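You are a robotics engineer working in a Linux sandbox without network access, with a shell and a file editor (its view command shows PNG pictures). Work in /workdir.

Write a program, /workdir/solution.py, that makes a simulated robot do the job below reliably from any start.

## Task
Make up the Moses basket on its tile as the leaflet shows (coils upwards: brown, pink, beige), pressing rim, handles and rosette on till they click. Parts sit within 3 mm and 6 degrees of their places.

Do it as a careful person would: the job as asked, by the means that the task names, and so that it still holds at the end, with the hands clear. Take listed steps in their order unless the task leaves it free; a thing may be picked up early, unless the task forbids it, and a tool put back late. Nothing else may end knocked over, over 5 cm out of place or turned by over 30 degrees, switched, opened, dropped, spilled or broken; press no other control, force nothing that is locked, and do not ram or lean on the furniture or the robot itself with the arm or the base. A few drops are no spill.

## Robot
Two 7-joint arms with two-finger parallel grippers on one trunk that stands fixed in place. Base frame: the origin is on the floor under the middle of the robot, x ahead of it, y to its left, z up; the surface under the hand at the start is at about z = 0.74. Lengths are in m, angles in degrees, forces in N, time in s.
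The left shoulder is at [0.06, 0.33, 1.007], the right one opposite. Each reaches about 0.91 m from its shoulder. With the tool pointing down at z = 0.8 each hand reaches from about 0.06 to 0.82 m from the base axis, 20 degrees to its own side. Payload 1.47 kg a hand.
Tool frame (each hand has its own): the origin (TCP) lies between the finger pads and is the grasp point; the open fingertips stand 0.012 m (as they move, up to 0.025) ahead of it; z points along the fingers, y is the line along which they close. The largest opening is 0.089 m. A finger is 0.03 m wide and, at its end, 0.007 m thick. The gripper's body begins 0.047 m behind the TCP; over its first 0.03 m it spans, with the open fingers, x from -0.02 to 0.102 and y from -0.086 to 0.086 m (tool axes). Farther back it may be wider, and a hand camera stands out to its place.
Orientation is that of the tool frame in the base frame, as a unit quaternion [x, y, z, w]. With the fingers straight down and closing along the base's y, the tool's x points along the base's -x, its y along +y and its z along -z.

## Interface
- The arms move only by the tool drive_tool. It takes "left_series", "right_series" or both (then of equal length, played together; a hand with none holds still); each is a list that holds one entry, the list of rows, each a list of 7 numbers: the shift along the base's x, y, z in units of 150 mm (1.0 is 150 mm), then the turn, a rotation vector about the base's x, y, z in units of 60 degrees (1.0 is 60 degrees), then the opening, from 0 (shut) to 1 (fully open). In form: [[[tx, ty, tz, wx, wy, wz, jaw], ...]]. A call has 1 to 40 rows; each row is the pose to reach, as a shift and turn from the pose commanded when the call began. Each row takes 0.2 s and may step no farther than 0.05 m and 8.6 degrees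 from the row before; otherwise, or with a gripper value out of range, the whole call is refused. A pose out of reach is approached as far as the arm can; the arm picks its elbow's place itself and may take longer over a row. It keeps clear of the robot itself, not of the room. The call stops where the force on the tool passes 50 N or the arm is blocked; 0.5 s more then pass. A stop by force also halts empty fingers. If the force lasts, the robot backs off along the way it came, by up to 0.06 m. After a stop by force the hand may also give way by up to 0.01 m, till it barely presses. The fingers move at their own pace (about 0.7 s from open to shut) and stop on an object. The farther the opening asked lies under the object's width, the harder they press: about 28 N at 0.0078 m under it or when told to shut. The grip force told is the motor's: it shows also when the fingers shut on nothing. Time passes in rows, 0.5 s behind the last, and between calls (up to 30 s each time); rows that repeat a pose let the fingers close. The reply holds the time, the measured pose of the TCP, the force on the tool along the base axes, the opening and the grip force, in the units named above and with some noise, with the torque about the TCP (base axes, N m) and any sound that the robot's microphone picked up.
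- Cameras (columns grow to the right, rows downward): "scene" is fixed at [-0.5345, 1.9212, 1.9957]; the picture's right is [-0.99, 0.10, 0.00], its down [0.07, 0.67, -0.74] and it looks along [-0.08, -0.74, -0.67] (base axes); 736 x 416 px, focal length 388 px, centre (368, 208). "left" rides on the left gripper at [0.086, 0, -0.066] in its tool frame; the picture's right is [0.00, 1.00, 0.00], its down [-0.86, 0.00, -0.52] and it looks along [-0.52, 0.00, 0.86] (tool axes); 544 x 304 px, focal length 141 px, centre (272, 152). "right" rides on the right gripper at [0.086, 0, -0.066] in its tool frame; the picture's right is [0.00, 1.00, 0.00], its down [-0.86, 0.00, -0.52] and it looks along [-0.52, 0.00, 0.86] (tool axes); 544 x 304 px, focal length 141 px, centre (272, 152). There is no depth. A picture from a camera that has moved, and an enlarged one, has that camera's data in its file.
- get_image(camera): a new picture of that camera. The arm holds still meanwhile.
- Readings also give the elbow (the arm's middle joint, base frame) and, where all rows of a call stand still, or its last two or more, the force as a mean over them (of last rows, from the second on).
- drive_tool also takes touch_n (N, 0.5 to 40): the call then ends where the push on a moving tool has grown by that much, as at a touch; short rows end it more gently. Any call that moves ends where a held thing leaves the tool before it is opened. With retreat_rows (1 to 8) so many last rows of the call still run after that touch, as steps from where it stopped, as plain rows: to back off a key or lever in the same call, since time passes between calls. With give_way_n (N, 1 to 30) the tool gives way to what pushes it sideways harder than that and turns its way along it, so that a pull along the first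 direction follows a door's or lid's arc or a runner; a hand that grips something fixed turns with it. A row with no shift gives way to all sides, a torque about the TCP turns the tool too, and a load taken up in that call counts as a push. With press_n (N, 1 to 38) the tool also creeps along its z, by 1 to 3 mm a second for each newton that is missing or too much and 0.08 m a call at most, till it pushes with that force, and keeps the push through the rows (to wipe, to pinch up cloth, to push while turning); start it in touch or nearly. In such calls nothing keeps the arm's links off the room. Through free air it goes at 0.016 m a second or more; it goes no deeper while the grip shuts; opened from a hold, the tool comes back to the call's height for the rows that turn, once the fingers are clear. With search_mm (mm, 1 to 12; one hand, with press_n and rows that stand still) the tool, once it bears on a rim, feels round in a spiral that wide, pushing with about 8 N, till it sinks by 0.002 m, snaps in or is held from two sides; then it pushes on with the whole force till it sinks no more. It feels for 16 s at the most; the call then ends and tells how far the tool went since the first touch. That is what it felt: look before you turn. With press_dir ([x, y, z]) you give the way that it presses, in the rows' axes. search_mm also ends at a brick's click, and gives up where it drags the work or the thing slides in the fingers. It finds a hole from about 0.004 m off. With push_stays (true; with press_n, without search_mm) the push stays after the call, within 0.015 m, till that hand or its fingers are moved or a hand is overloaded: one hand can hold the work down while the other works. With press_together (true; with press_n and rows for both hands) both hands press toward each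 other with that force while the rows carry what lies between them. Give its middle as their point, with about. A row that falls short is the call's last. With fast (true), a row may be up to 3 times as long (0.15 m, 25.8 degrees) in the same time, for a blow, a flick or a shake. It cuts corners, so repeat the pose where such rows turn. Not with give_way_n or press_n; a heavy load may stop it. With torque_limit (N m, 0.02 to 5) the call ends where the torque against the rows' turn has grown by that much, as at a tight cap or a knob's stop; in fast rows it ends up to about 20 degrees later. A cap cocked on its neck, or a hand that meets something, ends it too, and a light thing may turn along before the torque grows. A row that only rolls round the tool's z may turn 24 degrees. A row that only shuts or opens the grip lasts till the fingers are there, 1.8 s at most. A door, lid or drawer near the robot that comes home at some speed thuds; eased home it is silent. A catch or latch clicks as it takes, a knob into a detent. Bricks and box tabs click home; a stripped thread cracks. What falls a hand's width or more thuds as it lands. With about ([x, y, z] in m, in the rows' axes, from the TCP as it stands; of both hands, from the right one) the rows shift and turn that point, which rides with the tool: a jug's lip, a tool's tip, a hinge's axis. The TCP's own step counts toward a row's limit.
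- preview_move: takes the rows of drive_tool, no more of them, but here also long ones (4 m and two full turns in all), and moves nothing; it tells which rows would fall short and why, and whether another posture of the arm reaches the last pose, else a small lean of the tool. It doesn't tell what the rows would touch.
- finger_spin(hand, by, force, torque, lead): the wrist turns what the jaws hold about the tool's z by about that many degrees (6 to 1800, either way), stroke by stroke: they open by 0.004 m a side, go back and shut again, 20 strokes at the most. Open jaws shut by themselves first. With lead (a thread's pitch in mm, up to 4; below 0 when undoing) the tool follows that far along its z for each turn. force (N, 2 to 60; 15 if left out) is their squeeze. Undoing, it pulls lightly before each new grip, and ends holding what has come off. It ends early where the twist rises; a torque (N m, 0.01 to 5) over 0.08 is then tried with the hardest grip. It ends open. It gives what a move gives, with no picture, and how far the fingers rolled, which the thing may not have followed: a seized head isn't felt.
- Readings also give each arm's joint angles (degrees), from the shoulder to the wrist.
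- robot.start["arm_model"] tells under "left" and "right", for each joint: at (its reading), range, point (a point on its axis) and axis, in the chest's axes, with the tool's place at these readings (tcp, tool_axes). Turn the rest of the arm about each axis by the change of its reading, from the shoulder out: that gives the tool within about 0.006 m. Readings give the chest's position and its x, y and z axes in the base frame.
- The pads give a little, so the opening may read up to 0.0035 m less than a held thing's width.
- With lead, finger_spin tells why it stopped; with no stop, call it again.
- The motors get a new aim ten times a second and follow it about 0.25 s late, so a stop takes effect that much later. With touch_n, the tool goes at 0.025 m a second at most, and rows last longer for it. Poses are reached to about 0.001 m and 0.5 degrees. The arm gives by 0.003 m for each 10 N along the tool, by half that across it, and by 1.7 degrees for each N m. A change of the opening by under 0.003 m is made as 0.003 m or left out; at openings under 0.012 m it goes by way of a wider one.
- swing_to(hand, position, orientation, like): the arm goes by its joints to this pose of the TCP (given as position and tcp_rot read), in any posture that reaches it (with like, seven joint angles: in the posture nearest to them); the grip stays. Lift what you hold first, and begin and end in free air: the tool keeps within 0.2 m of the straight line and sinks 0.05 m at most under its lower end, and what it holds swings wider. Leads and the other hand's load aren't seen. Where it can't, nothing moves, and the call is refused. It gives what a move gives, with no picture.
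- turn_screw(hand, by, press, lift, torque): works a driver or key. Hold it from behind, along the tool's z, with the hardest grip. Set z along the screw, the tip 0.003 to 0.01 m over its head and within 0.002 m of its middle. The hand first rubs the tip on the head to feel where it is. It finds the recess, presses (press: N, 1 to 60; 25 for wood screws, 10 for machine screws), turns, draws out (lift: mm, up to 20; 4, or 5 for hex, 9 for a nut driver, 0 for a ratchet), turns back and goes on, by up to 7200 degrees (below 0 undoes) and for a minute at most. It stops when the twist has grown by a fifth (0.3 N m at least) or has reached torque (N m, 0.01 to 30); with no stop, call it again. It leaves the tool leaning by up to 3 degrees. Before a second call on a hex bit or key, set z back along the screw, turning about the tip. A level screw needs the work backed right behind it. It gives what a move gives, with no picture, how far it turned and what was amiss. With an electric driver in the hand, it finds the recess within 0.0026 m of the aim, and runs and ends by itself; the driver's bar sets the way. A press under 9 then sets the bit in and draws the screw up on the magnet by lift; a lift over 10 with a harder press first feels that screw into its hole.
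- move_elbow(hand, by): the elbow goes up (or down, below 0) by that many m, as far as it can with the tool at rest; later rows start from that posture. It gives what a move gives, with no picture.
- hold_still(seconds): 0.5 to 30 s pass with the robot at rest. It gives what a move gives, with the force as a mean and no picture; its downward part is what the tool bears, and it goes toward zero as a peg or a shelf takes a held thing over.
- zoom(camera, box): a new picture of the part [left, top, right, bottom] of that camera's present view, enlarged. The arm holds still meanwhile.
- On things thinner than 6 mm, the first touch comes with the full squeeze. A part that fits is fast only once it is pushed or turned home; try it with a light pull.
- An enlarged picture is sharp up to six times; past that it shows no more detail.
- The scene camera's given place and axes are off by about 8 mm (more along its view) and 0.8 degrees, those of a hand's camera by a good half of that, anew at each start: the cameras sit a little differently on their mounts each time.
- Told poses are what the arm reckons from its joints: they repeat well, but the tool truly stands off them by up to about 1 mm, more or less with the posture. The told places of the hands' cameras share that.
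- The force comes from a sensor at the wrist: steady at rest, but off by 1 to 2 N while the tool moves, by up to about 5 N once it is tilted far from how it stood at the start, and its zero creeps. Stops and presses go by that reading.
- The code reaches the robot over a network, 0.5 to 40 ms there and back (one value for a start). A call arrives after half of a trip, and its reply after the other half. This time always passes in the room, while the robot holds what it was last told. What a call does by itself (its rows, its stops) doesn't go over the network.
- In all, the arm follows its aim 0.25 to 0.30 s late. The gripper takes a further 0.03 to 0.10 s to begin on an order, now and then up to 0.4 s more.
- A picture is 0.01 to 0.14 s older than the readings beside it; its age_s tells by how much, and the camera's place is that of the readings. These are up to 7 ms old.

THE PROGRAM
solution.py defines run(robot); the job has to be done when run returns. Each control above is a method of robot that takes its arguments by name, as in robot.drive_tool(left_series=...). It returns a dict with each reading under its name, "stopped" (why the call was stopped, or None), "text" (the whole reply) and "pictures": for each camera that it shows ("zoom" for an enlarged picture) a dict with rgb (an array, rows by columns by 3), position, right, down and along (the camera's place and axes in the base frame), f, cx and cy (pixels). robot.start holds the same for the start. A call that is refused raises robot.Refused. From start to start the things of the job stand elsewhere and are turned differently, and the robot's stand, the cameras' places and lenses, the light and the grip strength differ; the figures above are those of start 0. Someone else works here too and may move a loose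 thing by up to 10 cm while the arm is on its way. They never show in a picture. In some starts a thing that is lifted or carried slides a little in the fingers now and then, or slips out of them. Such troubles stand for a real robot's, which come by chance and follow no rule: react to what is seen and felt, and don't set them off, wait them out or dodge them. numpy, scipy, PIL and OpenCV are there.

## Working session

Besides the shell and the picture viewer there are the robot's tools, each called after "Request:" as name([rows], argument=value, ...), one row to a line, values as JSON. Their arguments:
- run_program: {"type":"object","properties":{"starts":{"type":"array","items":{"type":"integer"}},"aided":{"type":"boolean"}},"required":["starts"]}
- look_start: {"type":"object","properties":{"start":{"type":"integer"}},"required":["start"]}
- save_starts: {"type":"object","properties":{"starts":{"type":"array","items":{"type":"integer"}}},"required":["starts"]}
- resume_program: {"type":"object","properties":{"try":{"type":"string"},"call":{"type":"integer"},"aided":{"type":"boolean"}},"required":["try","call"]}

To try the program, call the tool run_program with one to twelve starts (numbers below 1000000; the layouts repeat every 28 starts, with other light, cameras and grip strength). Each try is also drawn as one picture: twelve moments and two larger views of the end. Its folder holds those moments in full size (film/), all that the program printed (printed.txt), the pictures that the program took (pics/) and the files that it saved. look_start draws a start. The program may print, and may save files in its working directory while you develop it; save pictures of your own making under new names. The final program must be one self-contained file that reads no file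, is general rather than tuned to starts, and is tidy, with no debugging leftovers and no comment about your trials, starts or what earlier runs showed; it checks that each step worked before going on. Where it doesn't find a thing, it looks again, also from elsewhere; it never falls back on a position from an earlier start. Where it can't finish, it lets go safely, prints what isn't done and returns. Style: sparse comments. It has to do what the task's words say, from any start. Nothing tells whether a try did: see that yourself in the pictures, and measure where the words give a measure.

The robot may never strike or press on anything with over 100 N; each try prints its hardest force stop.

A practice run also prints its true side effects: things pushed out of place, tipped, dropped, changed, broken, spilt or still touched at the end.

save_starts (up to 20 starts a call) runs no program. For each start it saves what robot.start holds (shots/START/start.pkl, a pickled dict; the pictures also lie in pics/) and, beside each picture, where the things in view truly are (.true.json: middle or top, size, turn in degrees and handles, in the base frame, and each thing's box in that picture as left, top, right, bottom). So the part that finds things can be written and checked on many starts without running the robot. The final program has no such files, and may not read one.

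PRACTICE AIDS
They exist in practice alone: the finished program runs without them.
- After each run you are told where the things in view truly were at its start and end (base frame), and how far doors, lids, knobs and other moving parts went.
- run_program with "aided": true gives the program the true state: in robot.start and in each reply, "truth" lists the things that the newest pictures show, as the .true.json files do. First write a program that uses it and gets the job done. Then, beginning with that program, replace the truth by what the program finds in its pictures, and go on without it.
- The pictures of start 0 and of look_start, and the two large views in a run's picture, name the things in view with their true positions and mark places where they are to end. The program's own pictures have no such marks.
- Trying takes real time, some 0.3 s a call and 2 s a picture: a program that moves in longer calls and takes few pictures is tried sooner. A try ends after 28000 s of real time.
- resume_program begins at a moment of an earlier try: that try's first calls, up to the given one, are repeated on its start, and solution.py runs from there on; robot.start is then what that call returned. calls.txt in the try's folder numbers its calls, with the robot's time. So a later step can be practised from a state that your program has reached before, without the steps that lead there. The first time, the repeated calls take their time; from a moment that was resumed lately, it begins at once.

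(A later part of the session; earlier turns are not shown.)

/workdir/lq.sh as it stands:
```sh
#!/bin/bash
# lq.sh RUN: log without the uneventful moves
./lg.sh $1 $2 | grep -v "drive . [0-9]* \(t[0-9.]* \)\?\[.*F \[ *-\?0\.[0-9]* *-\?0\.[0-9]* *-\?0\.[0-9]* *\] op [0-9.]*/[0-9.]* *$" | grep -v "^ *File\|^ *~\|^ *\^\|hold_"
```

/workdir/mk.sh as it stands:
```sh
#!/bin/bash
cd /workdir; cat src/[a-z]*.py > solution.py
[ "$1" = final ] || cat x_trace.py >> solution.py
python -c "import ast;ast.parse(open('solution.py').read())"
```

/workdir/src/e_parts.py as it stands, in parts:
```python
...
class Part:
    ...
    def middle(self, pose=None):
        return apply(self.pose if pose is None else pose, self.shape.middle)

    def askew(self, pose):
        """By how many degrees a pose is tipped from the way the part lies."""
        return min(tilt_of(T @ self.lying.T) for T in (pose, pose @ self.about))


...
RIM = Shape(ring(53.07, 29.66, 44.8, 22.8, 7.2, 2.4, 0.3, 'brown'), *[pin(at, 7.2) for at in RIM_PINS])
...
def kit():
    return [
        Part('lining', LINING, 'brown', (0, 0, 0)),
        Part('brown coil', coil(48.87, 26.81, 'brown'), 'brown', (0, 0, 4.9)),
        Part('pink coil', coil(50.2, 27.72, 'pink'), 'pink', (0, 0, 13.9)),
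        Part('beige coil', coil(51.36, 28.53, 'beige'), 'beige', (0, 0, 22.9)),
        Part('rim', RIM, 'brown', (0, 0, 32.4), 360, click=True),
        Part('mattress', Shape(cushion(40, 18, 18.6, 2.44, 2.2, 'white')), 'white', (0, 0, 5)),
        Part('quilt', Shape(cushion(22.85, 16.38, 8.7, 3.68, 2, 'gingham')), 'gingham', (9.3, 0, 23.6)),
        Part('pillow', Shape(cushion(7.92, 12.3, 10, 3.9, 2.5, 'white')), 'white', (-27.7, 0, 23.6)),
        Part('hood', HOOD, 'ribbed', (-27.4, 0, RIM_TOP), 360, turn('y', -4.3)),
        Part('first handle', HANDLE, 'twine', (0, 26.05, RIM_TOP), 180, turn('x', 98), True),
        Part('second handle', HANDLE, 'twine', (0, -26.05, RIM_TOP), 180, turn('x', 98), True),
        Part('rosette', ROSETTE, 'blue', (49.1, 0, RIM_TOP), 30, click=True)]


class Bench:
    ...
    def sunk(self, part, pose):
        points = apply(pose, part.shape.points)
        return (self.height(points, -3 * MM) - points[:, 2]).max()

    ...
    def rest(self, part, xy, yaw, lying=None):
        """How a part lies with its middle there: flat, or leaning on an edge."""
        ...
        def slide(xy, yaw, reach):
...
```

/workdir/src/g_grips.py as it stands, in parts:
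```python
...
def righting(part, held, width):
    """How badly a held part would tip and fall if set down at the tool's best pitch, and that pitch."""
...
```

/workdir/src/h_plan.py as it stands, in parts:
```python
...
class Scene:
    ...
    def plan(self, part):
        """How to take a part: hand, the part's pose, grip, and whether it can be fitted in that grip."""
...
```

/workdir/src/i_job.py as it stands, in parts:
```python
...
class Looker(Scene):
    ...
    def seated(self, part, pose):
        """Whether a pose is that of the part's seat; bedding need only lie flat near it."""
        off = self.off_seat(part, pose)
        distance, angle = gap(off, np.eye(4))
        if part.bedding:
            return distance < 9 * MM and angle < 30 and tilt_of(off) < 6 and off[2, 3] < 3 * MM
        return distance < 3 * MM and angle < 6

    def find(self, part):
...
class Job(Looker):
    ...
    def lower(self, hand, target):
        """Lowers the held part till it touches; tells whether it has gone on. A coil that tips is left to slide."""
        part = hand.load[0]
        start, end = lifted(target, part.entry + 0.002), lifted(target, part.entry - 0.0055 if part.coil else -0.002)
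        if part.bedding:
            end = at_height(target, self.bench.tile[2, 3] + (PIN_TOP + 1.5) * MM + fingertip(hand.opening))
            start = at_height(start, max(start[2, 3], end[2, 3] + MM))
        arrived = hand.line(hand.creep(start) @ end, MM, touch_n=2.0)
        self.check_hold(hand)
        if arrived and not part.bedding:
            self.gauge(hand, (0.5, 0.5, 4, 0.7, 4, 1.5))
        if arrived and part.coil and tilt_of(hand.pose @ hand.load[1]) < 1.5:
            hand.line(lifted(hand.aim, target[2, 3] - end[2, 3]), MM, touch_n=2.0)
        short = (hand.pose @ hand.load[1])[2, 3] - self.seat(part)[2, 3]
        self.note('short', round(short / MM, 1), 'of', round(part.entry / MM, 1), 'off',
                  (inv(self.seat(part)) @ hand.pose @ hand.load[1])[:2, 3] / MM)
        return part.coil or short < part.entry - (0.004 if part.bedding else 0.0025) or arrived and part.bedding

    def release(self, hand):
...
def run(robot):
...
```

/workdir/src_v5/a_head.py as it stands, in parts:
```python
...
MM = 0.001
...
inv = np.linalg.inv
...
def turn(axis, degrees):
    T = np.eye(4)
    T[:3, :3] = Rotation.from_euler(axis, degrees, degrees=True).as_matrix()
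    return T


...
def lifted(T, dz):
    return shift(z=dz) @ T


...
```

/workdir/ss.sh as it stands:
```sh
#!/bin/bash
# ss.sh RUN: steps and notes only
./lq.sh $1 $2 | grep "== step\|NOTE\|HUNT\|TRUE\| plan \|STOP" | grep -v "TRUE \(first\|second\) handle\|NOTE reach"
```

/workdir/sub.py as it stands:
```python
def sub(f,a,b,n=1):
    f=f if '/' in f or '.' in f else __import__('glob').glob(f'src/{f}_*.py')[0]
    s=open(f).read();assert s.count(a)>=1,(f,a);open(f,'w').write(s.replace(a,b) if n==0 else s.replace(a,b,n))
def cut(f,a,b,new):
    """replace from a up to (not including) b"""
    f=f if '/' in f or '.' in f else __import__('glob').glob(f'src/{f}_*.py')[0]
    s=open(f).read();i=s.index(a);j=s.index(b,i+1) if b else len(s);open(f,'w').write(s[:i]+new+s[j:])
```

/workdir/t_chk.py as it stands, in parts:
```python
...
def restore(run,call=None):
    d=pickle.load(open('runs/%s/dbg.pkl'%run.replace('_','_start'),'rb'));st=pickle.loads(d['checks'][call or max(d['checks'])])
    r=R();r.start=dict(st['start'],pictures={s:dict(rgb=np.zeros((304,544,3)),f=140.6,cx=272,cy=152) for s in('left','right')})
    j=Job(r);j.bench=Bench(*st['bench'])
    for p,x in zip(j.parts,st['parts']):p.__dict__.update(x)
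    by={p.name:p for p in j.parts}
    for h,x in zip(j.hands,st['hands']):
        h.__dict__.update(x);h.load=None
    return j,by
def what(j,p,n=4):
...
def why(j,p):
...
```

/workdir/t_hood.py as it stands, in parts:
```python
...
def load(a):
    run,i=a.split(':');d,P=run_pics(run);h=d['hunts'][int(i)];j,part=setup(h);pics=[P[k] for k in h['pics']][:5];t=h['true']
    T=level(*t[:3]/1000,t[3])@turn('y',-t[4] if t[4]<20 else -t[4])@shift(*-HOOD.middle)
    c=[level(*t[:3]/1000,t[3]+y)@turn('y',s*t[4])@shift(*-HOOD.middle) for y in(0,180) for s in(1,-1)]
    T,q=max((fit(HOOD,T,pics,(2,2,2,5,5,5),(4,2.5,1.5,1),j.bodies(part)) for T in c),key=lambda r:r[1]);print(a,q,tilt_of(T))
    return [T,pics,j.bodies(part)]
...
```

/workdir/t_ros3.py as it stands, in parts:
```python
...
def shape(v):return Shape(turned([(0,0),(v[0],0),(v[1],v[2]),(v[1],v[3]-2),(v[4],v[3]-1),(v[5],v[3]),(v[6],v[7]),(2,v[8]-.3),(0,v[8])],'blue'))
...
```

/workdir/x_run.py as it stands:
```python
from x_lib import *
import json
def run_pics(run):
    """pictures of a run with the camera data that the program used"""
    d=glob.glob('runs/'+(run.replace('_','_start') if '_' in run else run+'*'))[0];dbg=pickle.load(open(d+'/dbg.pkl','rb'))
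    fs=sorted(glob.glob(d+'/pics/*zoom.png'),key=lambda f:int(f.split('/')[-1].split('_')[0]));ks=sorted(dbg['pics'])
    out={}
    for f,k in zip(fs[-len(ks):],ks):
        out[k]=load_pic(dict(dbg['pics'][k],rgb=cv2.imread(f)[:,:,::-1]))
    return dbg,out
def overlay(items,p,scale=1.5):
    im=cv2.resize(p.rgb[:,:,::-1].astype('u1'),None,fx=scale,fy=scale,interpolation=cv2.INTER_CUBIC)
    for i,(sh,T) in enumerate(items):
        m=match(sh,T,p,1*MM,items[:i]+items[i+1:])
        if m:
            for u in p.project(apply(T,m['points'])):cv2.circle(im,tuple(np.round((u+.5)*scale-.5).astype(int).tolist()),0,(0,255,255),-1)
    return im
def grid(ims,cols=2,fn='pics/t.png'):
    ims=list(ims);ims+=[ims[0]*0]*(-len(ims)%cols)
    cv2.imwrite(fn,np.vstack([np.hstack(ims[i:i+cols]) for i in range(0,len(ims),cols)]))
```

```bash
cd /workdir && for f in runs/03[13]_start*/log.txt; do echo -n "$f: "; grep "short" $f | awk '{for(i=1;i<=NF;i++) if($i=="short"){ if($(i+3)>16) printf "%s/%s ", $(i+1),$(i+3)}}'; echo; done | cut -c6-200; ./ss.sh 033_26 | head -50 | cut -c1-200
```

```text
031_start0/log.txt: 32.0/34.6 23.7/25.6 16.1/16.6 12.4/16.6 29.3/34.5 
031_start11/log.txt: 29.3/34.6 20.7/25.6 13.3/16.6 29.3/34.5 
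031_start12/log.txt: 23.4/34.6 19.9/25.6 13.3/16.6 29.7/34.5 
031_start14/log.txt: 30.1/34.6 1.5/25.6 14.7/16.6 30.4/34.5 
031_start15/log.txt: 24.8/34.6 23.7/25.6 14.1/16.6 30.5/34.5 
031_start16/log.txt: 0.7/34.6 14.4/25.6 13.6/16.6 30.3/34.5 
031_start17/log.txt: 28.9/34.6 22.9/25.6 8.0/16.6 29.9/34.5 
031_start18/log.txt: 31.0/34.6 22.6/25.6 12.4/16.6 30.3/34.5 
031_start2/log.txt: 31.1/34.6 21.3/25.6 5.9/16.6 29.9/34.5 
031_start4/log.txt: 30.6/34.6 21.3/25.6 10.6/16.6 29.8/34.5 
031_start5/log.txt: 19.9/34.6 22.8/25.6 10.7/16.6 30.2/34.5 
031_start9/log.txt: 0.4/34.6 12.2/25.6 0.2/16.6 29.9/34.5 
033_start1/log.txt: 30.2/34.6 20.9/25.6 -0.0/16.6 29.7/34.5 
033_start19/log.txt: 20.9/34.6 24.3/25.6 4.6/16.6 29.9/34.5 
033_start20/log.txt: 30.3/34.6 0.4/25.6 13.3/16.6 30.5/34.5 
033_start21/log.txt: 3.9/34.6 12.2/25.6 14.5/16.6 30.1/34.5 
033_start22/log.txt: 29.8/34.6 7.6/25.6 11.2/16.6 
033_start23/log.txt: 33.0/34.6 20.8/25.6 12.8/16.6 30.0/34.5 
033_start24/log.txt: 0.5/34.6 22.3/25.6 12.9/16.6 29.4/34.5 by/m by/m by/m by/m by/m by/m by/m by/m by/m by/m by/m by/m by/m by/m by/m by/m by/m by/m by/m by/m by/m by/m by/m by/m by/m by/m by/m 
033_start26/log.txt: 2.1/34.6 2.0/25.6 16.1/16.6 20.9/16.6 16.5/16.6 0.3/16.6 
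033_start27/log.txt: 0.0/34.6 19.8/25.6 13.4/16.6 29.4/34.5 
033_start3/log.txt: 26.1/34.6 17.1/25.6 13.2/16.6 29.2/34.5 
033_start6/log.txt: 3.4/34.6 22.9/25.6 0.4/16.6 29.6/34.5 
033_start7/log.txt: 31.4/34.6 17.2/25.6 12.8/16.6 29.8/34.5 
== step lining #74
 plan lining (343.8 -4.7 740.4 y96.0 t0.0) ('right', 'pitch', 0.0, 'width 44.0', True)
 NOTE short 1.0 of 5.0 off [ 0.08 -0.52] | true [ 0. 0. -0.6] y0 t0
 NOTE seated lining [ 0.21 -0.45 -0. ] [-0. -0. 0.02] 0.85546875 0.9649805447470817 | true [ 0. 0. -0.6] y0 t0
== step brown coil #99
 plan brown coil (491.4 -428.1 749.4 y99.0 t0.0) ('right', 'pitch', -42, 'width 53.6', False)
== step brown coil #113
 plan brown coil (400.0 -360.0 740.4 y90.0 t0.0) ('right', 'pitch', 0.0, 'width 53.6', True)
 NOTE short 2.1 of 34.6 off [-0.61 0.28] | true [-1. 0. 0.1] y0 t0
 NOTE seated brown coil [-0.43 0.46 0. ] [ 0. -0. -0.53] 0.9142857142857143 0.9132947976878613 | true [-1. 0. 0.1] y0 t0
== step pink coil #146
 plan pink coil (598.1 35.1 749.4 y129.0 t0.0) ('right', 'pitch', 0.0, 'width 55.4', True)
 NOTE short 2.0 of 25.6 off [-0.21 0.31] | true [0. 1. 0.1] y0 t0
 NOTE seated pink coil [-0.31 0.51 0. ] [-0. -0. 0.03] 0.9909502262443439 0.9734513274336283 | true [0. 1. 0.1] y0 t0
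== step beige coil #174
 plan beige coil (619.9 -305.7 749.4 y90.0 t0.0) ('right', 'pitch', 0.0, 'width 57.1', True)
 NOTE DROP beige coil (568.2 -218.8 813.2 y82.5 t0.5)
 NOTE TROUBLE the beige coil slipped out
== step beige coil #190
 HUNT beige coil (583.9 -248.1 756.1 y-90.3 t6.0) [ 583.85 -248.57 760.11] true [ 584. -247. 759. -90. 6.]
 plan beige coil (583.9 -248.1 756.1 y-90.3 t6.0) ('right', 'pitch', 0.0, 'width 57.1', True)
 NOTE short 16.1 of 16.6 off [0.42 0.39] | true [ 1. 0. 14.1] y0 t1
 TRUE hessian lining [ 550. -130. 783. 90. 0.]
 TRUE brown twine coil [ 551. -130. 773. -90. 0.]
 TRUE pink twine coil [ 551. -129. 782. -90. 0.]
 TRUE hessian lining [ 550. -129. 785. 90. 0.]
 TRUE brown twine coil [ 551. -128. 775. -90. 0.]
 TRUE pink twine coil [ 551. -128. 784. -90. 0.]
 TRUE hessian lining [ 550. -127. 783. 90. 0.]
 TRUE brown twine coil [ 550. -126. 773. -90. 0.]
 TRUE pink twine coil [ 550. -126. 782. -90. 0.]
 NOTE short 20.9 of 16.6 off [-0.95 -0.04] | true [ 0. 0. 18.1] y0 t1
 TRUE hessian lining [ 550. -126. 788. 90. 1.]
 TRUE brown twine coil [ 550. -126. 778. -90. 1.]
 TRUE pink twine coil [ 550. -126. 787. -90. 1.]
 TRUE hessian lining [ 550. -128. 790. 90. 1.]
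 TRUE brown twine coil [ 551. -128. 780. -90. 1.]
 TRUE pink twine coil [ 550. -127. 789. -89. 1.]
 TRUE hessian lining [ 549. -125. 788. 93. 3.]
 TRUE brown twine coil [ 550. -124. 778. -87. 3.]
 TRUE pink twine coil [ 549. -125. 787. -87. 3.]
 TRUE hessian lining [ 549. -124. 785. 93. 3.]
 TRUE brown twine coil [ 550. -123. 775. -87. 3.]
 TRUE pink twine coil [ 549. -123. 784. -87. 3.]
 TRUE hessian lining [ 550. -125. 783. 93. 1.]
 TRUE brown twine coil [ 550. -125. 773. -87. 1.]
 TRUE pink twine coil [ 549. -124. 782. -86. 1.]
 NOTE short 16.5 of 16.6 off [-0.86 0.15] | true [ 0. 0. 18.1] y0 t3
 TRUE hessian lining [ 549. -124. 788. 93. 3.]
 TRUE brown twine coil [ 549. -123. 778. -87. 3.]
```

```bash
cd /workdir && for f in runs/0{29,31,33}_start*/log.txt; do echo -n "${f:5:12}: "; grep "short" $f | grep "of 5.8" | sed -E 's/.*short ([-0-9.]+) of.*true \[ *([-0-9.]+) +([-0-9.]+) +([-0-9.]+) *\] (y[-0-9]+) (t[0-9]+).*/\1(\2,\3,\4,\5,\6)/' | tr -d '\n' ; echo; done | cut -c1-330
```

```text
029_start0/l: -0.3(1.,0.,1.,y0,t0)
029_start1/l: 2.8(3.,-1.,4.,y0,t4)
029_start10/: 0.1(0.,0.,1.,y1,t0)
029_start12/: 4.2(2.,0.,4.,y0,t3)3.5(1.,0.,4.,y0,t4)1.0(0.,0.,1.,y0,t0)
029_start13/: 0.1(0.,0.,1.,y1,t0)
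029_start2/l: 0.1(-0.,0.,1.,y0,t0)
029_start25/: 0.3(0.,0.,1.,y2,t1)
029_start3/l: 0.4(0.,0.,1.,y-1,t0)
029_start4/l: 
029_start6/l: 2.4(-0.,-1.,4.,y1,t0)
029_start8/l: -0.1(0.,0.,1.,y0,t0)
029_start9/l: 4.3(1.,1.,5.,y0,t0)0.1(0.,0.,1.,y0,t0)
031_start0/l: 6.9(1.,0.,8.,y-1,t2)0.2(0.,0.,2.,y-1,t1)
031_start11/: 0.1(-1.,0.,1.,y-1,t0)
031_start12/: 4.0(2.,0.,4.,y0,t4)5.8(2.,0.,6.,y0,t2)4.8(0.,0.,5.,y0,t1)5.5(3.,0.,5.,y1,t2)6.6(2.,1.,7.,y2,t1)3.3(2.,-1.,4.,y2,t4)
031_start14/: 1.3(1.,0.,1.,y2,t1)
031_start15/: 3.6(1.,1.,4.,y0,t0)7.4(-1.,1.,6.,y0,t2)4.5(-1.,1.,5.,y-1,t3)3.4(3.,1.,4.,y-2,t6)4.1(2.,2.,5.,y-2,t6)4.2(0.,1.,4.,y-1,t4)5.2(1.,2.,4.,y1,t4)4.9(1.,1.,5.,y-2,t6)6.7(-1.,3.,6.,y-1,t3)1.9(-1.,1.,2.,y0,t3)
031_start16/: 1.3(1.,0.,1.,y0,t0)
031_start17/: 0.1(0.,0.,1.,y1,t0)
031_start18/: 1.5(0.,0.,1.,y1,t0)
031_start2/l: -0.1(0.,0.,1.,y0,t0)
031_start4/l: 0.4(-0.,1.,1.,y-1,t1)
031_start5/l: 2.4(-1.,-1.,3.,y0,t3)
031_start9/l: 0.7(0.,0.,1.,y1,t0)
033_start1/l: 0.3(0.,0.,2.,y0,t1)
033_start19/: 1.0(0.,0.,1.,y-1,t0)
033_start20/: 3.6(0.,0.,5.,y0,t1)4.2(1.,1.,5.,y0,t1)4.7(1.,1.,6.,y1,t1)5.8(1.,1.,6.,y1,t1)7.4(1.,2.,7.,y1,t1)0.2(0.,0.,2.,y0,t1)
033_start21/: 0.1(0.,0.,1.,y0,t0)
033_start22/: 6.6(-1.,1.,7.,y0,t1)0.1(0.,0.,1.,y1,t0)
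033_start23/: 0.3(0.,0.,1.,y0,t0)
033_start24/: 0.3(0.,0.,1.,y0,t0)
033_start26/: 
033_start27/: 0.0(0.,0.,1.,y1,t0)
033_start3/l: 0.2(0.,0.,1.,y1,t0)
033_start6/l: 0.3(-0.,-1.,1.,y0,t1)
033_start7/l: 1.3(0.,0.,1.,y0,t0)
```

```bash
cd /workdir && for r in 029_1 031_12 031_5; do ./ss.sh $r | grep -A9 "== step rim" | grep -v "short\|plan" | cut -c1-170 | head -8; done
```

```text
== step rim #198
== step rim #213
 #230 388.9s drive r 2 [ 720. -240.7 771.3] F [0.3 0.6 0.3] op 58.1/2.4 STOP stopped in row 2 (right hand): the held thing left the tool; the commanded pose is now the me
 TRUE pinned rim [ 599. -130. 799. -90. 0.]
 NOTE seated rim [-0.77 0.03 -0. ] [-0. -0.03 -0.07] 0.8514588859416445 0.830238726790451 | true [0. 0. 1.] y0 t0
== step rim #244
 #259 432.9s drive r 8 [ 598. -131.3 842.4] F [0.3 0.4 0.4] op 44.9/0.0 STOP stopped in row 3 (right hand): the held thing left the tool; the commanded pose is now the me
 NOTE seated rim [-0.67 0.3 -0. ] [-0. -0.03 -0.04] 0.835509138381201 0.84251968503937 | true [0. 0. 0.] y0 t0
== step rim #212
== step rim #227
 #244 397.9s drive l 2 [680. 178.7 771.8] F [-0.3 -0.5 -0.5] op 57.5/0.7 STOP stopped in row 2 (left hand): the held thing left the tool; the commanded pose is now the me
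 NOTE seated rim [ 0.76 -0.56 0. ] [ 0. 0. -1.66] 0.5776081424936387 0.8059360730593608 | true [ 2. -1. 4.] y1 t5
--
== step rim #295
 HUNT rim (600.6 19.0 792.8 y-89.7 t0.0) [600.58 18.96 799.45] true [600. 18. 802. -89. 5.]
 TRUE pinned rim [599. 20. 799. -91. 0.]
== step rim #194
 TRUE pink twine coil [600. -80. 777. 89. 0.]
 TRUE pinned rim [600. -81. 799. -91. 0.]
 NOTE seated rim [ 1.43 0.08 -0. ] [ 0. -0.02 -0.66] 0.8802083333333334 0.8652849740932642 | true [1. 0. 1.] y0 t0
== step rim #219
 #236 392.6s drive r 8 [599. -78.7 841.5] F [ 0.1 -0.2 0.1] op 44.0/0.1 STOP stopped in row 3 (right hand): the held thing left the tool; the commanded pose is now the me
 NOTE seated rim [1.26 0.7 0. ] [ 0. -0.01 -0.27] 0.865979381443299 0.8564356435643564 | true [0. 0. 0.] y0 t0
== step mattress #238
```

```bash
cd /workdir && python - <<'E'
from sub import *
sub('i','''        return part.coil or short < part.entry - (0.004 if part.bedding else 0.0025) or arrived and part.bedding
''','''        if part.bedding:
            return arrived or short < part.entry - 4 * MM
        return part.coil or short < part.entry - (1.0 if part.shape is RIM else 2.5) * MM
''')
sub('i','''A coil that tips is left to slide."""''','''A coil is always left to slide."""''')
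E
./mk.sh; cat > /tmp/a.py <<'E'
import sys;sys.path.insert(0,'/workdir')
from t_chk import *
for run,calls in(('033_24',(583,664,691)),('033_6',(887,))):
  for c in calls:
    d=pickle.load(open('runs/%s/dbg.pkl'%run.replace('_','_start'),'rb'));h=[h for h in d['hunts'] if h['pics'] and h['pics'][-1]<=c and h['part']=='second handle']
    j,K=restore(run,max(k for k in d['checks'] if k<=c));p=K['second handle']
    if h:p.pose=h[-1]['found']
    p.pose=lifted(p.pose,max(j.bench.sunk(p,p.pose),0))
    print(run,c,(p.middle()*1000).round(1),'askew',round(p.askew(p.pose)),what(j,p),why(j,p))
j,K=restore('033_7');p=K['rosette']
for nm,st in(('side0',turn('y',88)),('side60',turn('z',60)@turn('y',88)),('side150',turn('z',150)@turn('y',88)),('side240',turn('z',240)@turn('y',88)),('inv',turn('x',180))):
  for xy in((.55,-.3),(.42,.1),(.68,.25)):
    p.pose=j.bench.rest(p,np.array(xy),0,st);w=j.plan(p)
    print(nm,xy,w and (w[0].side,w[2].pitch,w[3],np.round(righting(p,inv(w[2].tool),w[2].width)),(inv(w[2].tool)@np.r_[p.shape.middle,1])[:3].round(4)))
E
timeout 550 python /tmp/a.py 2>&1 | grep -v "fit[0-9]" | cut -c1-400
```

```text
033_24 583 [ 477.8 -492.   751.4] askew 32 ['right pitch 0 width 8 ready False right 28 (0s)'] [((8,), 10), ((8, 'floor', 'edges', 'own'), 14), ((8, 'own'), 4), ((28, 'floor'), 28)]
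033_24 664 [ 436.2 -475.9  744.5] askew 1 ['right pitch 0 width 28 ready True right 2 (0s)'] [((8, 'own'), 28), ((28,), 28)]
033_24 691 [ 411.1 -472.2  744.5] askew 1 ['right pitch 0 width 28 ready True right 2 (0s)'] [((8, 'own'), 28), ((28,), 28)]
033_6 887 [374.8  10.  743.7] askew 2 ['left pitch 0 width 28 ready True right 2 (0s)'] [((8, 'own'), 28), ((28,), 28)]
side0 (0.55, -0.3) ('right', 0, False, array([ 23., -65.]), array([-0.01,  0.  ,  0.02]))
side0 (0.42, 0.1) ('left', -12, False, array([ 35., -65.]), array([-0.01,  0.  ,  0.02]))
side0 (0.68, 0.25) ('left', 0, False, array([ 23., -65.]), array([-0.01,  0.  ,  0.02]))
side60 (0.55, -0.3) ('right', -55, False, array([25., 10.]), array([-0.01,  0.  ,  0.02]))
side60 (0.42, 0.1) ('left', -55, False, array([25., 10.]), array([-0.01,  0.  ,  0.02]))
side60 (0.68, 0.25) ('left', 0, False, array([ 23., -65.]), array([-0.01, -0.  ,  0.02]))
side150 (0.55, -0.3) ('right', -55, False, array([25., 10.]), array([-0.01, -0.  ,  0.02]))
side150 (0.42, 0.1) ('left', -55, False, array([25., 10.]), array([-0.01, -0.  ,  0.02]))
side150 (0.68, 0.25) ('left', -55, False, array([25., 10.]), array([-0.01, -0.  ,  0.02]))
side240 (0.55, -0.3) ('right', -55, False, array([25., 10.]), array([-0.01,  0.  ,  0.02]))
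side240 (0.42, 0.1) ('left', -55, False, array([25., 10.]), array([-0.01,  0.  ,  0.02]))
side240 (0.68, 0.25) ('left', -55, False, array([25., 10.]), array([-0.01,  0.  ,  0.02]))
inv (0.55, -0.3) ('right', 0, False, array([115., -65.]), array([-0.01,  0.  ,  0.02]))
inv (0.42, 0.1) ('left', 0, False, array([115., -65.]), array([-0.01,  0.  ,  0.02]))
inv (0.68, 0.25) ('left', 0, False, array([115., -65.]), array([-0.01,  0.  ,  0.02]))
```

```bash
cd /workdir && cat src/b2_gripper.py src/b_kin.py src/c_shapes.py src/d_vision.py
```

```text
MOUNT = shift(0.0863, 0.0, -0.0661) @ turn('y', -31.15) @ turn('z', 90)
WIDEST = 0.089


def fingertip(opening):
    """How far the fingertips stand ahead of the TCP; the linkage swings them forward as it shuts."""
    return np.sqrt(0.055 ** 2 - (opening / 2 - 0.0089) ** 2) - 0.03004


def gripper_boxes(shut, wide, margin=0.0, camera=False):
    """Boxes in the tool frame that hold the gripper at all openings from shut to wide."""
    tip = max(fingertip(shut), fingertip(wide))
    back = min(fingertip(shut), fingertip(wide))
    boxes = []
    for x, y, z0, z1 in ((0.015, 0.007, back - 0.040, tip), (0.010, 0.0125, back - 0.040, tip - 0.005),
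                         (0.016, 0.024, back - 0.058, tip - 0.037)):
        boxes += [((-x, shut / 2, z0), (x, wide / 2 + y, z1)), ((-x, -wide / 2 - y, z0), (x, -shut / 2, z1))]
    span = 0.05 + 0.4 * wide
    boxes += [((-0.016, -span, -0.08), (0.016, span, tip - 0.056))]
    if camera:
        boxes += [((-0.02, -0.055, -0.077), (0.104, 0.055, -0.047)), ((-0.045, -0.055, -0.25), (0.104, 0.055, -0.07))]
    return [(np.array(low) - margin, np.array(high) + margin) for low, high in boxes]


def box_corners(low, high):
    return np.array(np.meshgrid(*zip(low, high))).reshape(3, -1).T


# ---------------------------------------------------------------- kinematics

class Chain:
    """An arm's joints, to tell beforehand which poses it reaches and in which posture."""

    def __init__(self, model, chest):
        self.at = np.radians(model['at'])
        self.low, self.high = np.radians(model['range']).T
        self.points = np.array(model['point']) + chest
        self.axes = np.array(model['axis'])
        self.axes /= np.linalg.norm(self.axes, axis=1)[:, None]
        self.cross = [np.cross(np.eye(3), a) for a in self.axes]
        self.tool = shift(*(np.array(model['tcp']) + chest))
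        self.tool[:3, :3] = Rotation.from_matrix(np.array(model['tool_axes']).T).as_matrix()
        self.shoulder = self.points[0]
        self.sense = np.sign(self.axes[0, 2])
        self.roll_sense = np.sign(self.axes[6] @ self.tool[:3, 2])

    def forward(self, q):
        T = np.eye(4)
        points, axes = np.empty((7, 3)), np.empty((7, 3))
        for i, d in enumerate(q - self.at):
            points[i] = T[:3, :3] @ self.points[i] + T[:3, 3]
            axes[i] = T[:3, :3] @ self.axes[i]
            K, step = self.cross[i], np.eye(4)
            step[:3, :3] += np.sin(d) * K + (1 - np.cos(d)) * K @ K
            step[:3, 3] = self.points[i] - step[:3, :3] @ self.points[i]
            T = T @ step
        return T @ self.tool, points, axes

    def solve(self, target, margin=10.0):
        """The elbow-up posture for a pose, or None if it has no room to spare there."""
        out = target[:3, 3] - 0.25 * target[:3, 2] - self.shoulder
        if np.linalg.norm(out) > 0.76:
            return None
        q = np.radians([0.0, 10.0, 0.0, 100.0, 0.0, 70.0, 0.0])
        q[0] = self.sense * np.arctan2(out[1], out[0])
        rest = inv(self.forward(q)[0]) @ target
        q[6] = self.roll_sense * np.arctan2(rest[1, 0] - rest[0, 1], rest[0, 0] + rest[1, 1])
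        free = [0, 1, 3, 4, 5, 6]
        for _ in range(40):
            T, points, axes = self.forward(q)
            error = np.r_[target[:3, 3] - T[:3, 3], 0.3 * rotvec(target @ inv(T))]
            if np.linalg.norm(error) < 0.5 * MM:
                break
            J = np.vstack([np.cross(axes, T[:3, 3] - points).T, 0.3 * axes.T])[:, free]
            step = np.linalg.solve(J.T @ J + 1e-4 * np.eye(6), J.T @ error)
            q[free] += step * min(1.0, 0.4 / np.abs(step).max())
        else:
            return None
        q = (q + np.pi) % (2 * np.pi) - np.pi
        room = np.degrees(np.minimum(q - self.low, self.high - q)).min()
        if room < margin or np.linalg.norm(points[4] - self.shoulder) > self.stretch:
            return None
        return q

    @property
    def stretch(self):
        upper, fore = self.points[3] - self.points[0], self.points[4] - self.points[3]
        return np.linalg.norm(upper) + np.linalg.norm(fore) - 0.008


# ---------------------------------------------------------------- shapes (given in mm)

class Shape:
    """A mesh of coloured sheets, each a grid of points that is closed along its first axis."""

    def __init__(self, *sheets):
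        points, quads, edges, colours = [], [], [], []
        for grid, colour in sheets:
            n, m = grid.shape[:2]
            index = len(points) + np.arange(n * m).reshape(n, m)
            after, before = np.roll(index, -1, 0), np.roll(index, 1, 0)
            closed = np.allclose(grid[:, 0], grid[:, -1])
            up = np.r_[1:m, 1 if closed else m - 2]
            under = np.r_[m - 2 if closed else 1, 0:m - 1]
            quads.append(np.stack([index[:, :-1], after[:, :-1], after[:, 1:], index[:, 1:]], -1))
            round_ = np.stack([index, after, index[:, up], after[:, up],
                               index[:, under], after[:, under]], -1)
            along = np.stack([a[:, s] for a in (index, after, before)
                              for s in (np.s_[:-1], np.s_[1:])], -1)
            edges += [round_[:, :m - closed], along]
            points += list(grid.reshape(-1, 3) * MM)
            colours += list(np.broadcast_to(colour, (n, m)).ravel())
        self.points, self.colours = np.array(points), np.array(colours)
        self.quads = np.vstack([q.reshape(-1, 4) for q in quads])
        self.edges = np.vstack([e.reshape(-1, 6) for e in edges])
        self.low, self.high = self.points.min(0), self.points.max(0)
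        self.middle = (self.low + self.high) / 2
        self.radius = np.linalg.norm(self.points - self.middle, axis=1).max()
        self.cloud = self.sprinkle(max(0.8 * MM, self.radius / 65))

    def squashed(self, share):
        shape = copy.copy(self)
        shape.points = self.points * (1, share, 1)
        return shape

    def sprinkle(self, spacing):
        """Points all over the surface."""
        cloud = []
        for a, b, c, d in self.points[self.quads]:
            n, m = (int(np.linalg.norm(side, axis=1).max() / spacing) + 1
                    for side in ([b - a, c - d], [d - a, c - b]))
            s, t = np.mgrid[0:n + 1, 0:m + 1].reshape(2, -1, 1) / np.reshape([n, m], (2, 1, 1))
            cloud.append((a + s * (b - a)) * (1 - t) + (d + s * (c - d)) * t)
        cloud = np.vstack(cloud)
        return cloud[np.unique(np.round(cloud / spacing), axis=0, return_index=True)[1]]


def joined(bodies):
    """Several shapes, each with its pose, as one shape in the pose of the last."""
    whole, frame, shapes = copy.copy(bodies[-1][0]), bodies[-1][1], [shape for shape, _ in bodies]
    starts = np.cumsum([0] + [len(shape.points) for shape in shapes])
    whole.points = np.vstack([apply(inv(frame) @ pose, shape.points) for shape, pose in bodies])
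    whole.quads = np.vstack([shape.quads + start for shape, start in zip(shapes, starts)])
    whole.edges = np.vstack([shape.edges + start for shape, start in zip(shapes, starts)])
    whole.colours = np.concatenate([shape.colours for shape in shapes])
    return whole, frame


def oval(profile, colour, power=2.0, at=(0, 0), count=48):
    """Superellipses with the half axes and heights of a profile."""
    t = np.linspace(0, 2 * np.pi, count, endpoint=False)
    c, s = np.cos(t), np.sin(t)
    r = (np.abs(c) ** power + np.abs(s) ** power) ** (-1 / power)
    return np.stack([np.stack([at[0] + a * r * c, at[1] + b * r * s, z + 0 * t], -1)
                     for a, b, z in profile], 1), colour


def turned(profile, colour, at=(0, 0), z=0.0):
    return oval([(r, r, z + h) for r, h in profile], colour, at=at, count=16)


def ring(a, b, a_in, b_in, height, power, edge, colour):
    return oval([(a_in, b_in, 0), (a - edge, b - edge, 0), (a, b, edge), (a, b, height - edge),
                 (a - edge, b - edge, height), (a_in, b_in, height), (a_in, b_in, 0)], colour, power)


def cushion(a, b, height, power, edge, colour):
    return oval([(0, 0, 0), (a - edge, b - edge, 0), (a, b, edge), (a, b, height - edge),
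                 (a - 0.3 * edge, b - 0.3 * edge, height - 0.3 * edge), (a - edge, b - edge, height),
                 (a / 2, b / 2, height), (0, 0, height)], colour, power)


def pin(at, z, r=1.5, height=6.0, tip=0.8, taper=1.5, colour='wood'):
    return turned([(r, 0), (r, height - taper), (tip, height), (0, height)], colour, at, z)


def bead(at, r=4.1, height=9.0, foot=3.2, neck=2.7, low=1.5, high=1.7):
    return turned([(0, 0), (foot, 0), (r, low), (r, height - high), (neck, height), (0, height)],
                  'bead', at)


def arch(half, foot, spring, top, r):
    t = np.linspace(0, np.pi, 11)
    path = np.vstack([[half, foot], np.c_[half * np.cos(t), spring + (top - spring) * np.sin(t)],
                      [-half, foot]])
    out = np.vstack([[1, 0], np.c_[np.cos(t), np.sin(t)], [-1, 0]])
    rows = []
    for a in np.linspace(0, 2 * np.pi, 8, endpoint=False):
        xz = path + r * np.cos(a) * out
        rows.append(np.c_[xz[:, 0], np.full(len(xz), r * np.sin(a)), xz[:, 1]])
    return np.array(rows), 'brown'


def canopy(half, pivot, rise, depth, front, back):
    """Cloth on ribs that fan out from upright to below level, with a rope along both edges."""
    ribs = np.radians(np.r_[back, back + 5, np.linspace(back + 14, 76, 5), 85, 90])
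    t = np.linspace(0, np.pi, 17)
    c, s = np.cos(t), np.sin(t)
    rows = []
    for a, less in [(a, 0.0) for a in ribs] + [(a, 1.8) for a in ribs[::-1]]:
        power = 2.42 - 0.165 * a
        r = (np.abs(c) ** power + np.abs(s) ** power) ** (-1 / power)
        rows.append(np.c_[front * np.sin(a) - (depth - less) * r * s * np.cos(a), (half - less) * r * c,
                          pivot + (rise - less) * r * s * np.sin(a)])
    return np.array(rows), np.array([['rope', *[cloth] * 7, 'rope'] for cloth in ('gingham', 'dim')]).reshape(-1, 1)


def slab(a, b, height, colour):
    """A block that hangs from z = 0; only its upper edges have its colour."""
    corners = np.array([(-a, -b, 0), (a, -b, 0), (a, b, 0), (-a, b, 0)], float)
    rows = [corners * 0 - height * UP, corners - height * UP, corners, corners * 0]
    return np.stack(rows, 1), ['shade', 'shade', colour, colour]


# ---------------------------------------------------------------- pictures and outlines

class Picture:
    """A hand camera's picture with the camera's corrected place."""

    def __init__(self, data, fix, bias, opening, cast):
        self.rgb = np.asarray(data['rgb']).astype(np.float32)
        self.f, self.centre = data['f'], np.array([data['cx'], data['cy']]) - 0.5
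        self.told = shift(*(data['position'] + bias))
        axes = np.array([data['right'], data['down'], data['along']]).T
        self.told[:3, :3] = Rotation.from_matrix(axes).as_matrix()
        self.tool = self.told @ inv(MOUNT)
        self.camera = self.told @ fix
        self.opening = opening
        self.size = np.array(self.rgb.shape[1::-1])
        self.cast, self.tints = colour_cast(self.rgb, cast), {}

    def pixels(self, local):
        return self.centre + self.f * local[..., :2] / np.maximum(local[..., 2:], 0.01)

    def project(self, points):
        return self.pixels(apply(inv(self.camera), points))

    def inside(self, uv, margin=0.0):
        return ((uv >= margin) & (uv <= self.size - 1 - margin)).all(-1)

    def ground(self, z):
        """The corners of the box on a level plane that the picture covers."""
        uv = box_corners((0, 0, 1), (*self.size, 1))[:, :2]
        rays = np.c_[(uv - self.centre) / self.f, np.ones(len(uv))] @ self.camera[:3, :3].T
        ways = rays[:, :2] / np.maximum(-rays[:, 2:], 0.1) * (self.camera[2, 3] - z)
        xy = self.camera[:2, 3] + np.clip(ways, -0.4, 0.4)
        return xy.min(0), xy.max(0)

    def sample(self, uv, image=None):
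        return cv2.remap(self.rgb if image is None else image, uv.astype(np.float32), None,
                         cv2.INTER_LINEAR, borderMode=cv2.BORDER_REPLICATE)

    def finger_mask(self):
        mask = np.zeros(self.rgb.shape[:2], np.uint8)
        if self.opening is not None:
            for low, high in gripper_boxes(self.opening, self.opening, 1.2 * MM):
                uv = self.project(apply(self.tool, box_corners(low, high)))
                cv2.fillConvexPoly(mask, cv2.convexHull(np.round(uv).astype(np.int32)), 1)
        return mask


def tone(rgb, weight=0.35):
    """Log brightness (weighted) and the two log colour ratios."""
    r, g, b = np.moveaxis(np.log(rgb + 8.0), -1, 0)
    return np.stack([weight * (r + g + b) / 3, r - g, b - g], -1)


def colour_cast(rgb, otherwise):
    """How the light and the camera tint a picture, judged by the green board."""
    shades = tone(cv2.blur(rgb, (5, 5))[::4, ::4], 0.0).reshape(-1, 3)
    green = shades[(shades[:, 1] < -0.09) & (shades[:, 2] < -0.06)]
    return np.median(green, 0) - (0, -0.19, -0.17) if len(green) > 0.08 * len(shades) else otherwise


def paint(size, polygons, depths, values):
    image = np.full(size[::-1], -1, np.int32)
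    polygons = np.round(np.clip(polygons, -4000, 4000) * 8).astype(np.int32)
    for i in np.argsort(-depths):
        cv2.fillConvexPoly(image, polygons[i], int(values[i]), shift=3)
    return image


def outline(shape, pose, picture, others=(), spacing=1.0 * MM):
    """Points on a shape's visible outline: edge indices, shares along them and outward normals."""
    to_camera = inv(picture.camera)
    local = apply(to_camera @ pose, shape.points)
    uv = picture.pixels(local)
    e = shape.edges
    along = uv[e[:, 1]] - uv[e[:, 0]]
    length = np.linalg.norm(along, axis=1)
    normal = np.c_[along[:, 1], -along[:, 0]] / np.maximum(length, 1e-9)[:, None]
    middle = (uv[e[:, 0]] + uv[e[:, 1]]) / 2
    one, two = (np.sum(((uv[e[:, k]] + uv[e[:, k + 1]]) / 2 - middle) * normal, 1) for k in (2, 4))
    folds = np.flatnonzero((one * two > 0) & (length > 1e-3))
    scale = picture.f / local[:, 2].mean()
    ends = np.cumsum(length[folds])
    steps = np.arange(0.5, ends[-1] / (spacing * scale)) * spacing * scale
    k = np.searchsorted(ends, steps)
    edge, share = folds[k], ((ends[k] - steps) / length[folds[k]])[:, None]
    normal = -normal[edge] * np.sign(one[edge])[:, None]
    point = local[e[edge, 0]] * (1 - share) + local[e[edge, 1]] * share
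    where = picture.pixels(point)

    faces = np.vstack([local[shape.quads]] + [apply(to_camera @ T, s.points)[s.quads] for s, T in others])
    ids = paint(picture.size, picture.pixels(faces), faces[:, :, 2].mean(1), np.arange(len(faces)))
    outside = np.clip(np.round(where + 2.0 * normal).astype(int), 0, picture.size - 1)
    face = ids[outside[:, 1], outside[:, 0]]
    plane = np.cross(faces[face, 2] - faces[face, 0], faces[face, 3] - faces[face, 1])
    ray = np.c_[(outside - picture.centre) / picture.f, np.ones(len(face))]
    depth = np.sum(plane * faces[face].mean(1), 1) / (np.sum(plane * ray, 1) + 1e-15)
    depth = np.clip(depth, faces[face, :, 2].min(1), faces[face, :, 2].max(1))
    own = face < len(shape.quads)
    alike = own & (shape.colours[shape.quads[face * own, 0]] == shape.colours[e[edge, 0]])
    keep = (face < 0) | ((depth > point[:, 2] + 0.5 * MM) & ~alike)
    keep &= picture.inside(where, 4) & (picture.finger_mask()[outside[:, 1], outside[:, 0]] == 0)
    return edge[keep], share[keep], normal[keep]


def find_edges(picture, where, normal, colours, reach, scale):
    """Searches along the normals for where each colour ends; gives offsets in px and strengths."""
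    width = int(np.clip(round(0.8 * MM * scale), 2, 5))
    n = int(np.ceil(reach * scale)) + width + 1
    s = np.arange(-n, n + 1, dtype=float)
    tangent = normal[:, ::-1] * [1, -1]
    lines = where[:, None] + s[None, :, None] * normal[:, None]
    rgb = np.mean([picture.sample(lines + t * 0.3 * MM * scale * tangent[:, None])
                   for t in (-2, -1, 0, 1, 2)], 0)
    total = np.cumsum(np.pad(rgb, ((0, 0), (1, 0), (0, 0))), 1)
    means = (total[:, width:] - total[:, :-width]) / width
    inner, outer = means[:, :-width - 1], means[:, width + 1:]
    s = s[width:-width]
    score = np.zeros(inner.shape[:2])
    for colour in set(colours):
        mine = colours == colour
        weight = 0.6 if colour in ('wood', 'bead', 'white') else 0.3
        depth = {'marble': 1.0, 'green': 1.0, 'bead': 2.5 * MM, 'blue': 2.5 * MM}.get(colour, 0.0) * scale
        own = np.median(tone(inner[mine, max(len(s) // 2 - 1 - int(depth), 0)], weight), 0)
        apart = [np.linalg.norm(tone(side[mine], weight) - own, axis=-1) for side in (outer, inner)]
        score[mine] = np.minimum(apart[0], 0.6) - np.minimum(apart[1], 0.6)
    best = np.argmax(score * np.exp(-0.5 * (s / (reach * scale)) ** 2), 1)
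    rows = np.arange(len(best))
    contrast = inner[rows, best] - outer[rows, best]
    slope = -np.gradient(np.einsum('nsc,nc->ns', rgb, contrast), axis=1)[:, width:-width]
    slope = np.maximum(slope, 0) ** 2 + 1e-6
    offset = s[best]
    for _ in range(3):
        w = slope * np.exp(-0.5 * ((s - offset[:, None]) / (0.6 * width)) ** 2)
        offset = (w * s).sum(1) / w.sum(1)
    return offset, score[rows, best]


def match(shape, pose, picture, reach, others=(), only=None):
    """Outline points of a shape and where the picture shows them."""
    edge, share, normal = outline(shape, pose, picture, others, min(1.0 * MM, shape.radius / 30))
    colours = shape.colours[shape.edges[edge, 0]]
    if only is not None:
        edge, share, normal, colours = (a[np.isin(colours, only)] for a in (edge, share, normal, colours))
    if len(edge) < 8:
        return None
    ends = shape.edges[edge, :2]
    points = shape.points[ends[:, 0]] * (1 - share) + shape.points[ends[:, 1]] * share
    where = picture.project(apply(pose, points))
    scale = picture.f / apply(inv(picture.camera) @ pose, shape.middle)[2]
    offset, strength = find_edges(picture, where, normal, colours, reach, scale)
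    return dict(picture=picture, points=points, normal=normal, scale=scale, ends=ends, share=share,
                seen=where + offset[:, None] * normal, weight=np.clip((strength - 0.03) / 0.15, 0, 1))


def misfit(m, pixels):
    """Distances in mm between matched outline points and their edges."""
    return np.sum((pixels - m['seen']) * m['normal'], 1) / m['scale'] / MM


def adjust(v, place, matches, reach, noise):
    """Robust steps on the unknowns v, each expected within about 1 of 0; place(v) is the shape's pose.

    Blur may swell or shrink the whole outline a little. Gives v and the share of the outline that lies on an edge.
    """
    if not matches:
        return v, 0.0

    def errors(v):
        T = place(v[1:])
        return 0.1 * v[0] + np.concatenate([misfit(m, m['picture'].project(apply(T, m['points']))) for m in matches])

    v, weight = np.r_[0.0, v], np.concatenate([m['weight'] for m in matches])
    for _ in range(4):
        r = errors(v)
        J = np.stack([(errors(v + d) - r) / 1e-3 for d in 1e-3 * np.eye(len(v))], 1)
        w = weight / (1 + (r / (0.35 * reach)) ** 2) ** 2 / (noise * reach) ** 2
        v = v - np.linalg.solve(J.T @ (J * w[:, None]) + np.eye(len(v)), J.T @ (w * r) + v)
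    return v[1:], float(np.mean((np.abs(errors(v)) < max(0.5, 0.6 * reach)) & (weight > 0.2)))


def fit(shape, pose, pictures, slack, reaches=(3, 2, 1.2, 0.8, 0.8), others=(), only=None, axes=None):
    """Refines a pose on outlines. slack: its expected error along (mm) and about (degrees) some axes."""
    slack = np.r_[np.array(slack[:3]) * MM, np.radians(slack[3:])]
    axes = shift(*apply(pose, shape.middle)) if axes is None else axes

    def place(v):
        return axes @ twist(v * slack) @ inv(axes) @ pose

    v, quality = np.zeros(6), 0.0
    for reach in reaches:
        matches = [match(shape, place(v), p, reach * MM, others, only) for p in pictures]
        v, quality = adjust(v, place, [m for m in matches if m], reach, 0.6)
    return place(v), quality
```

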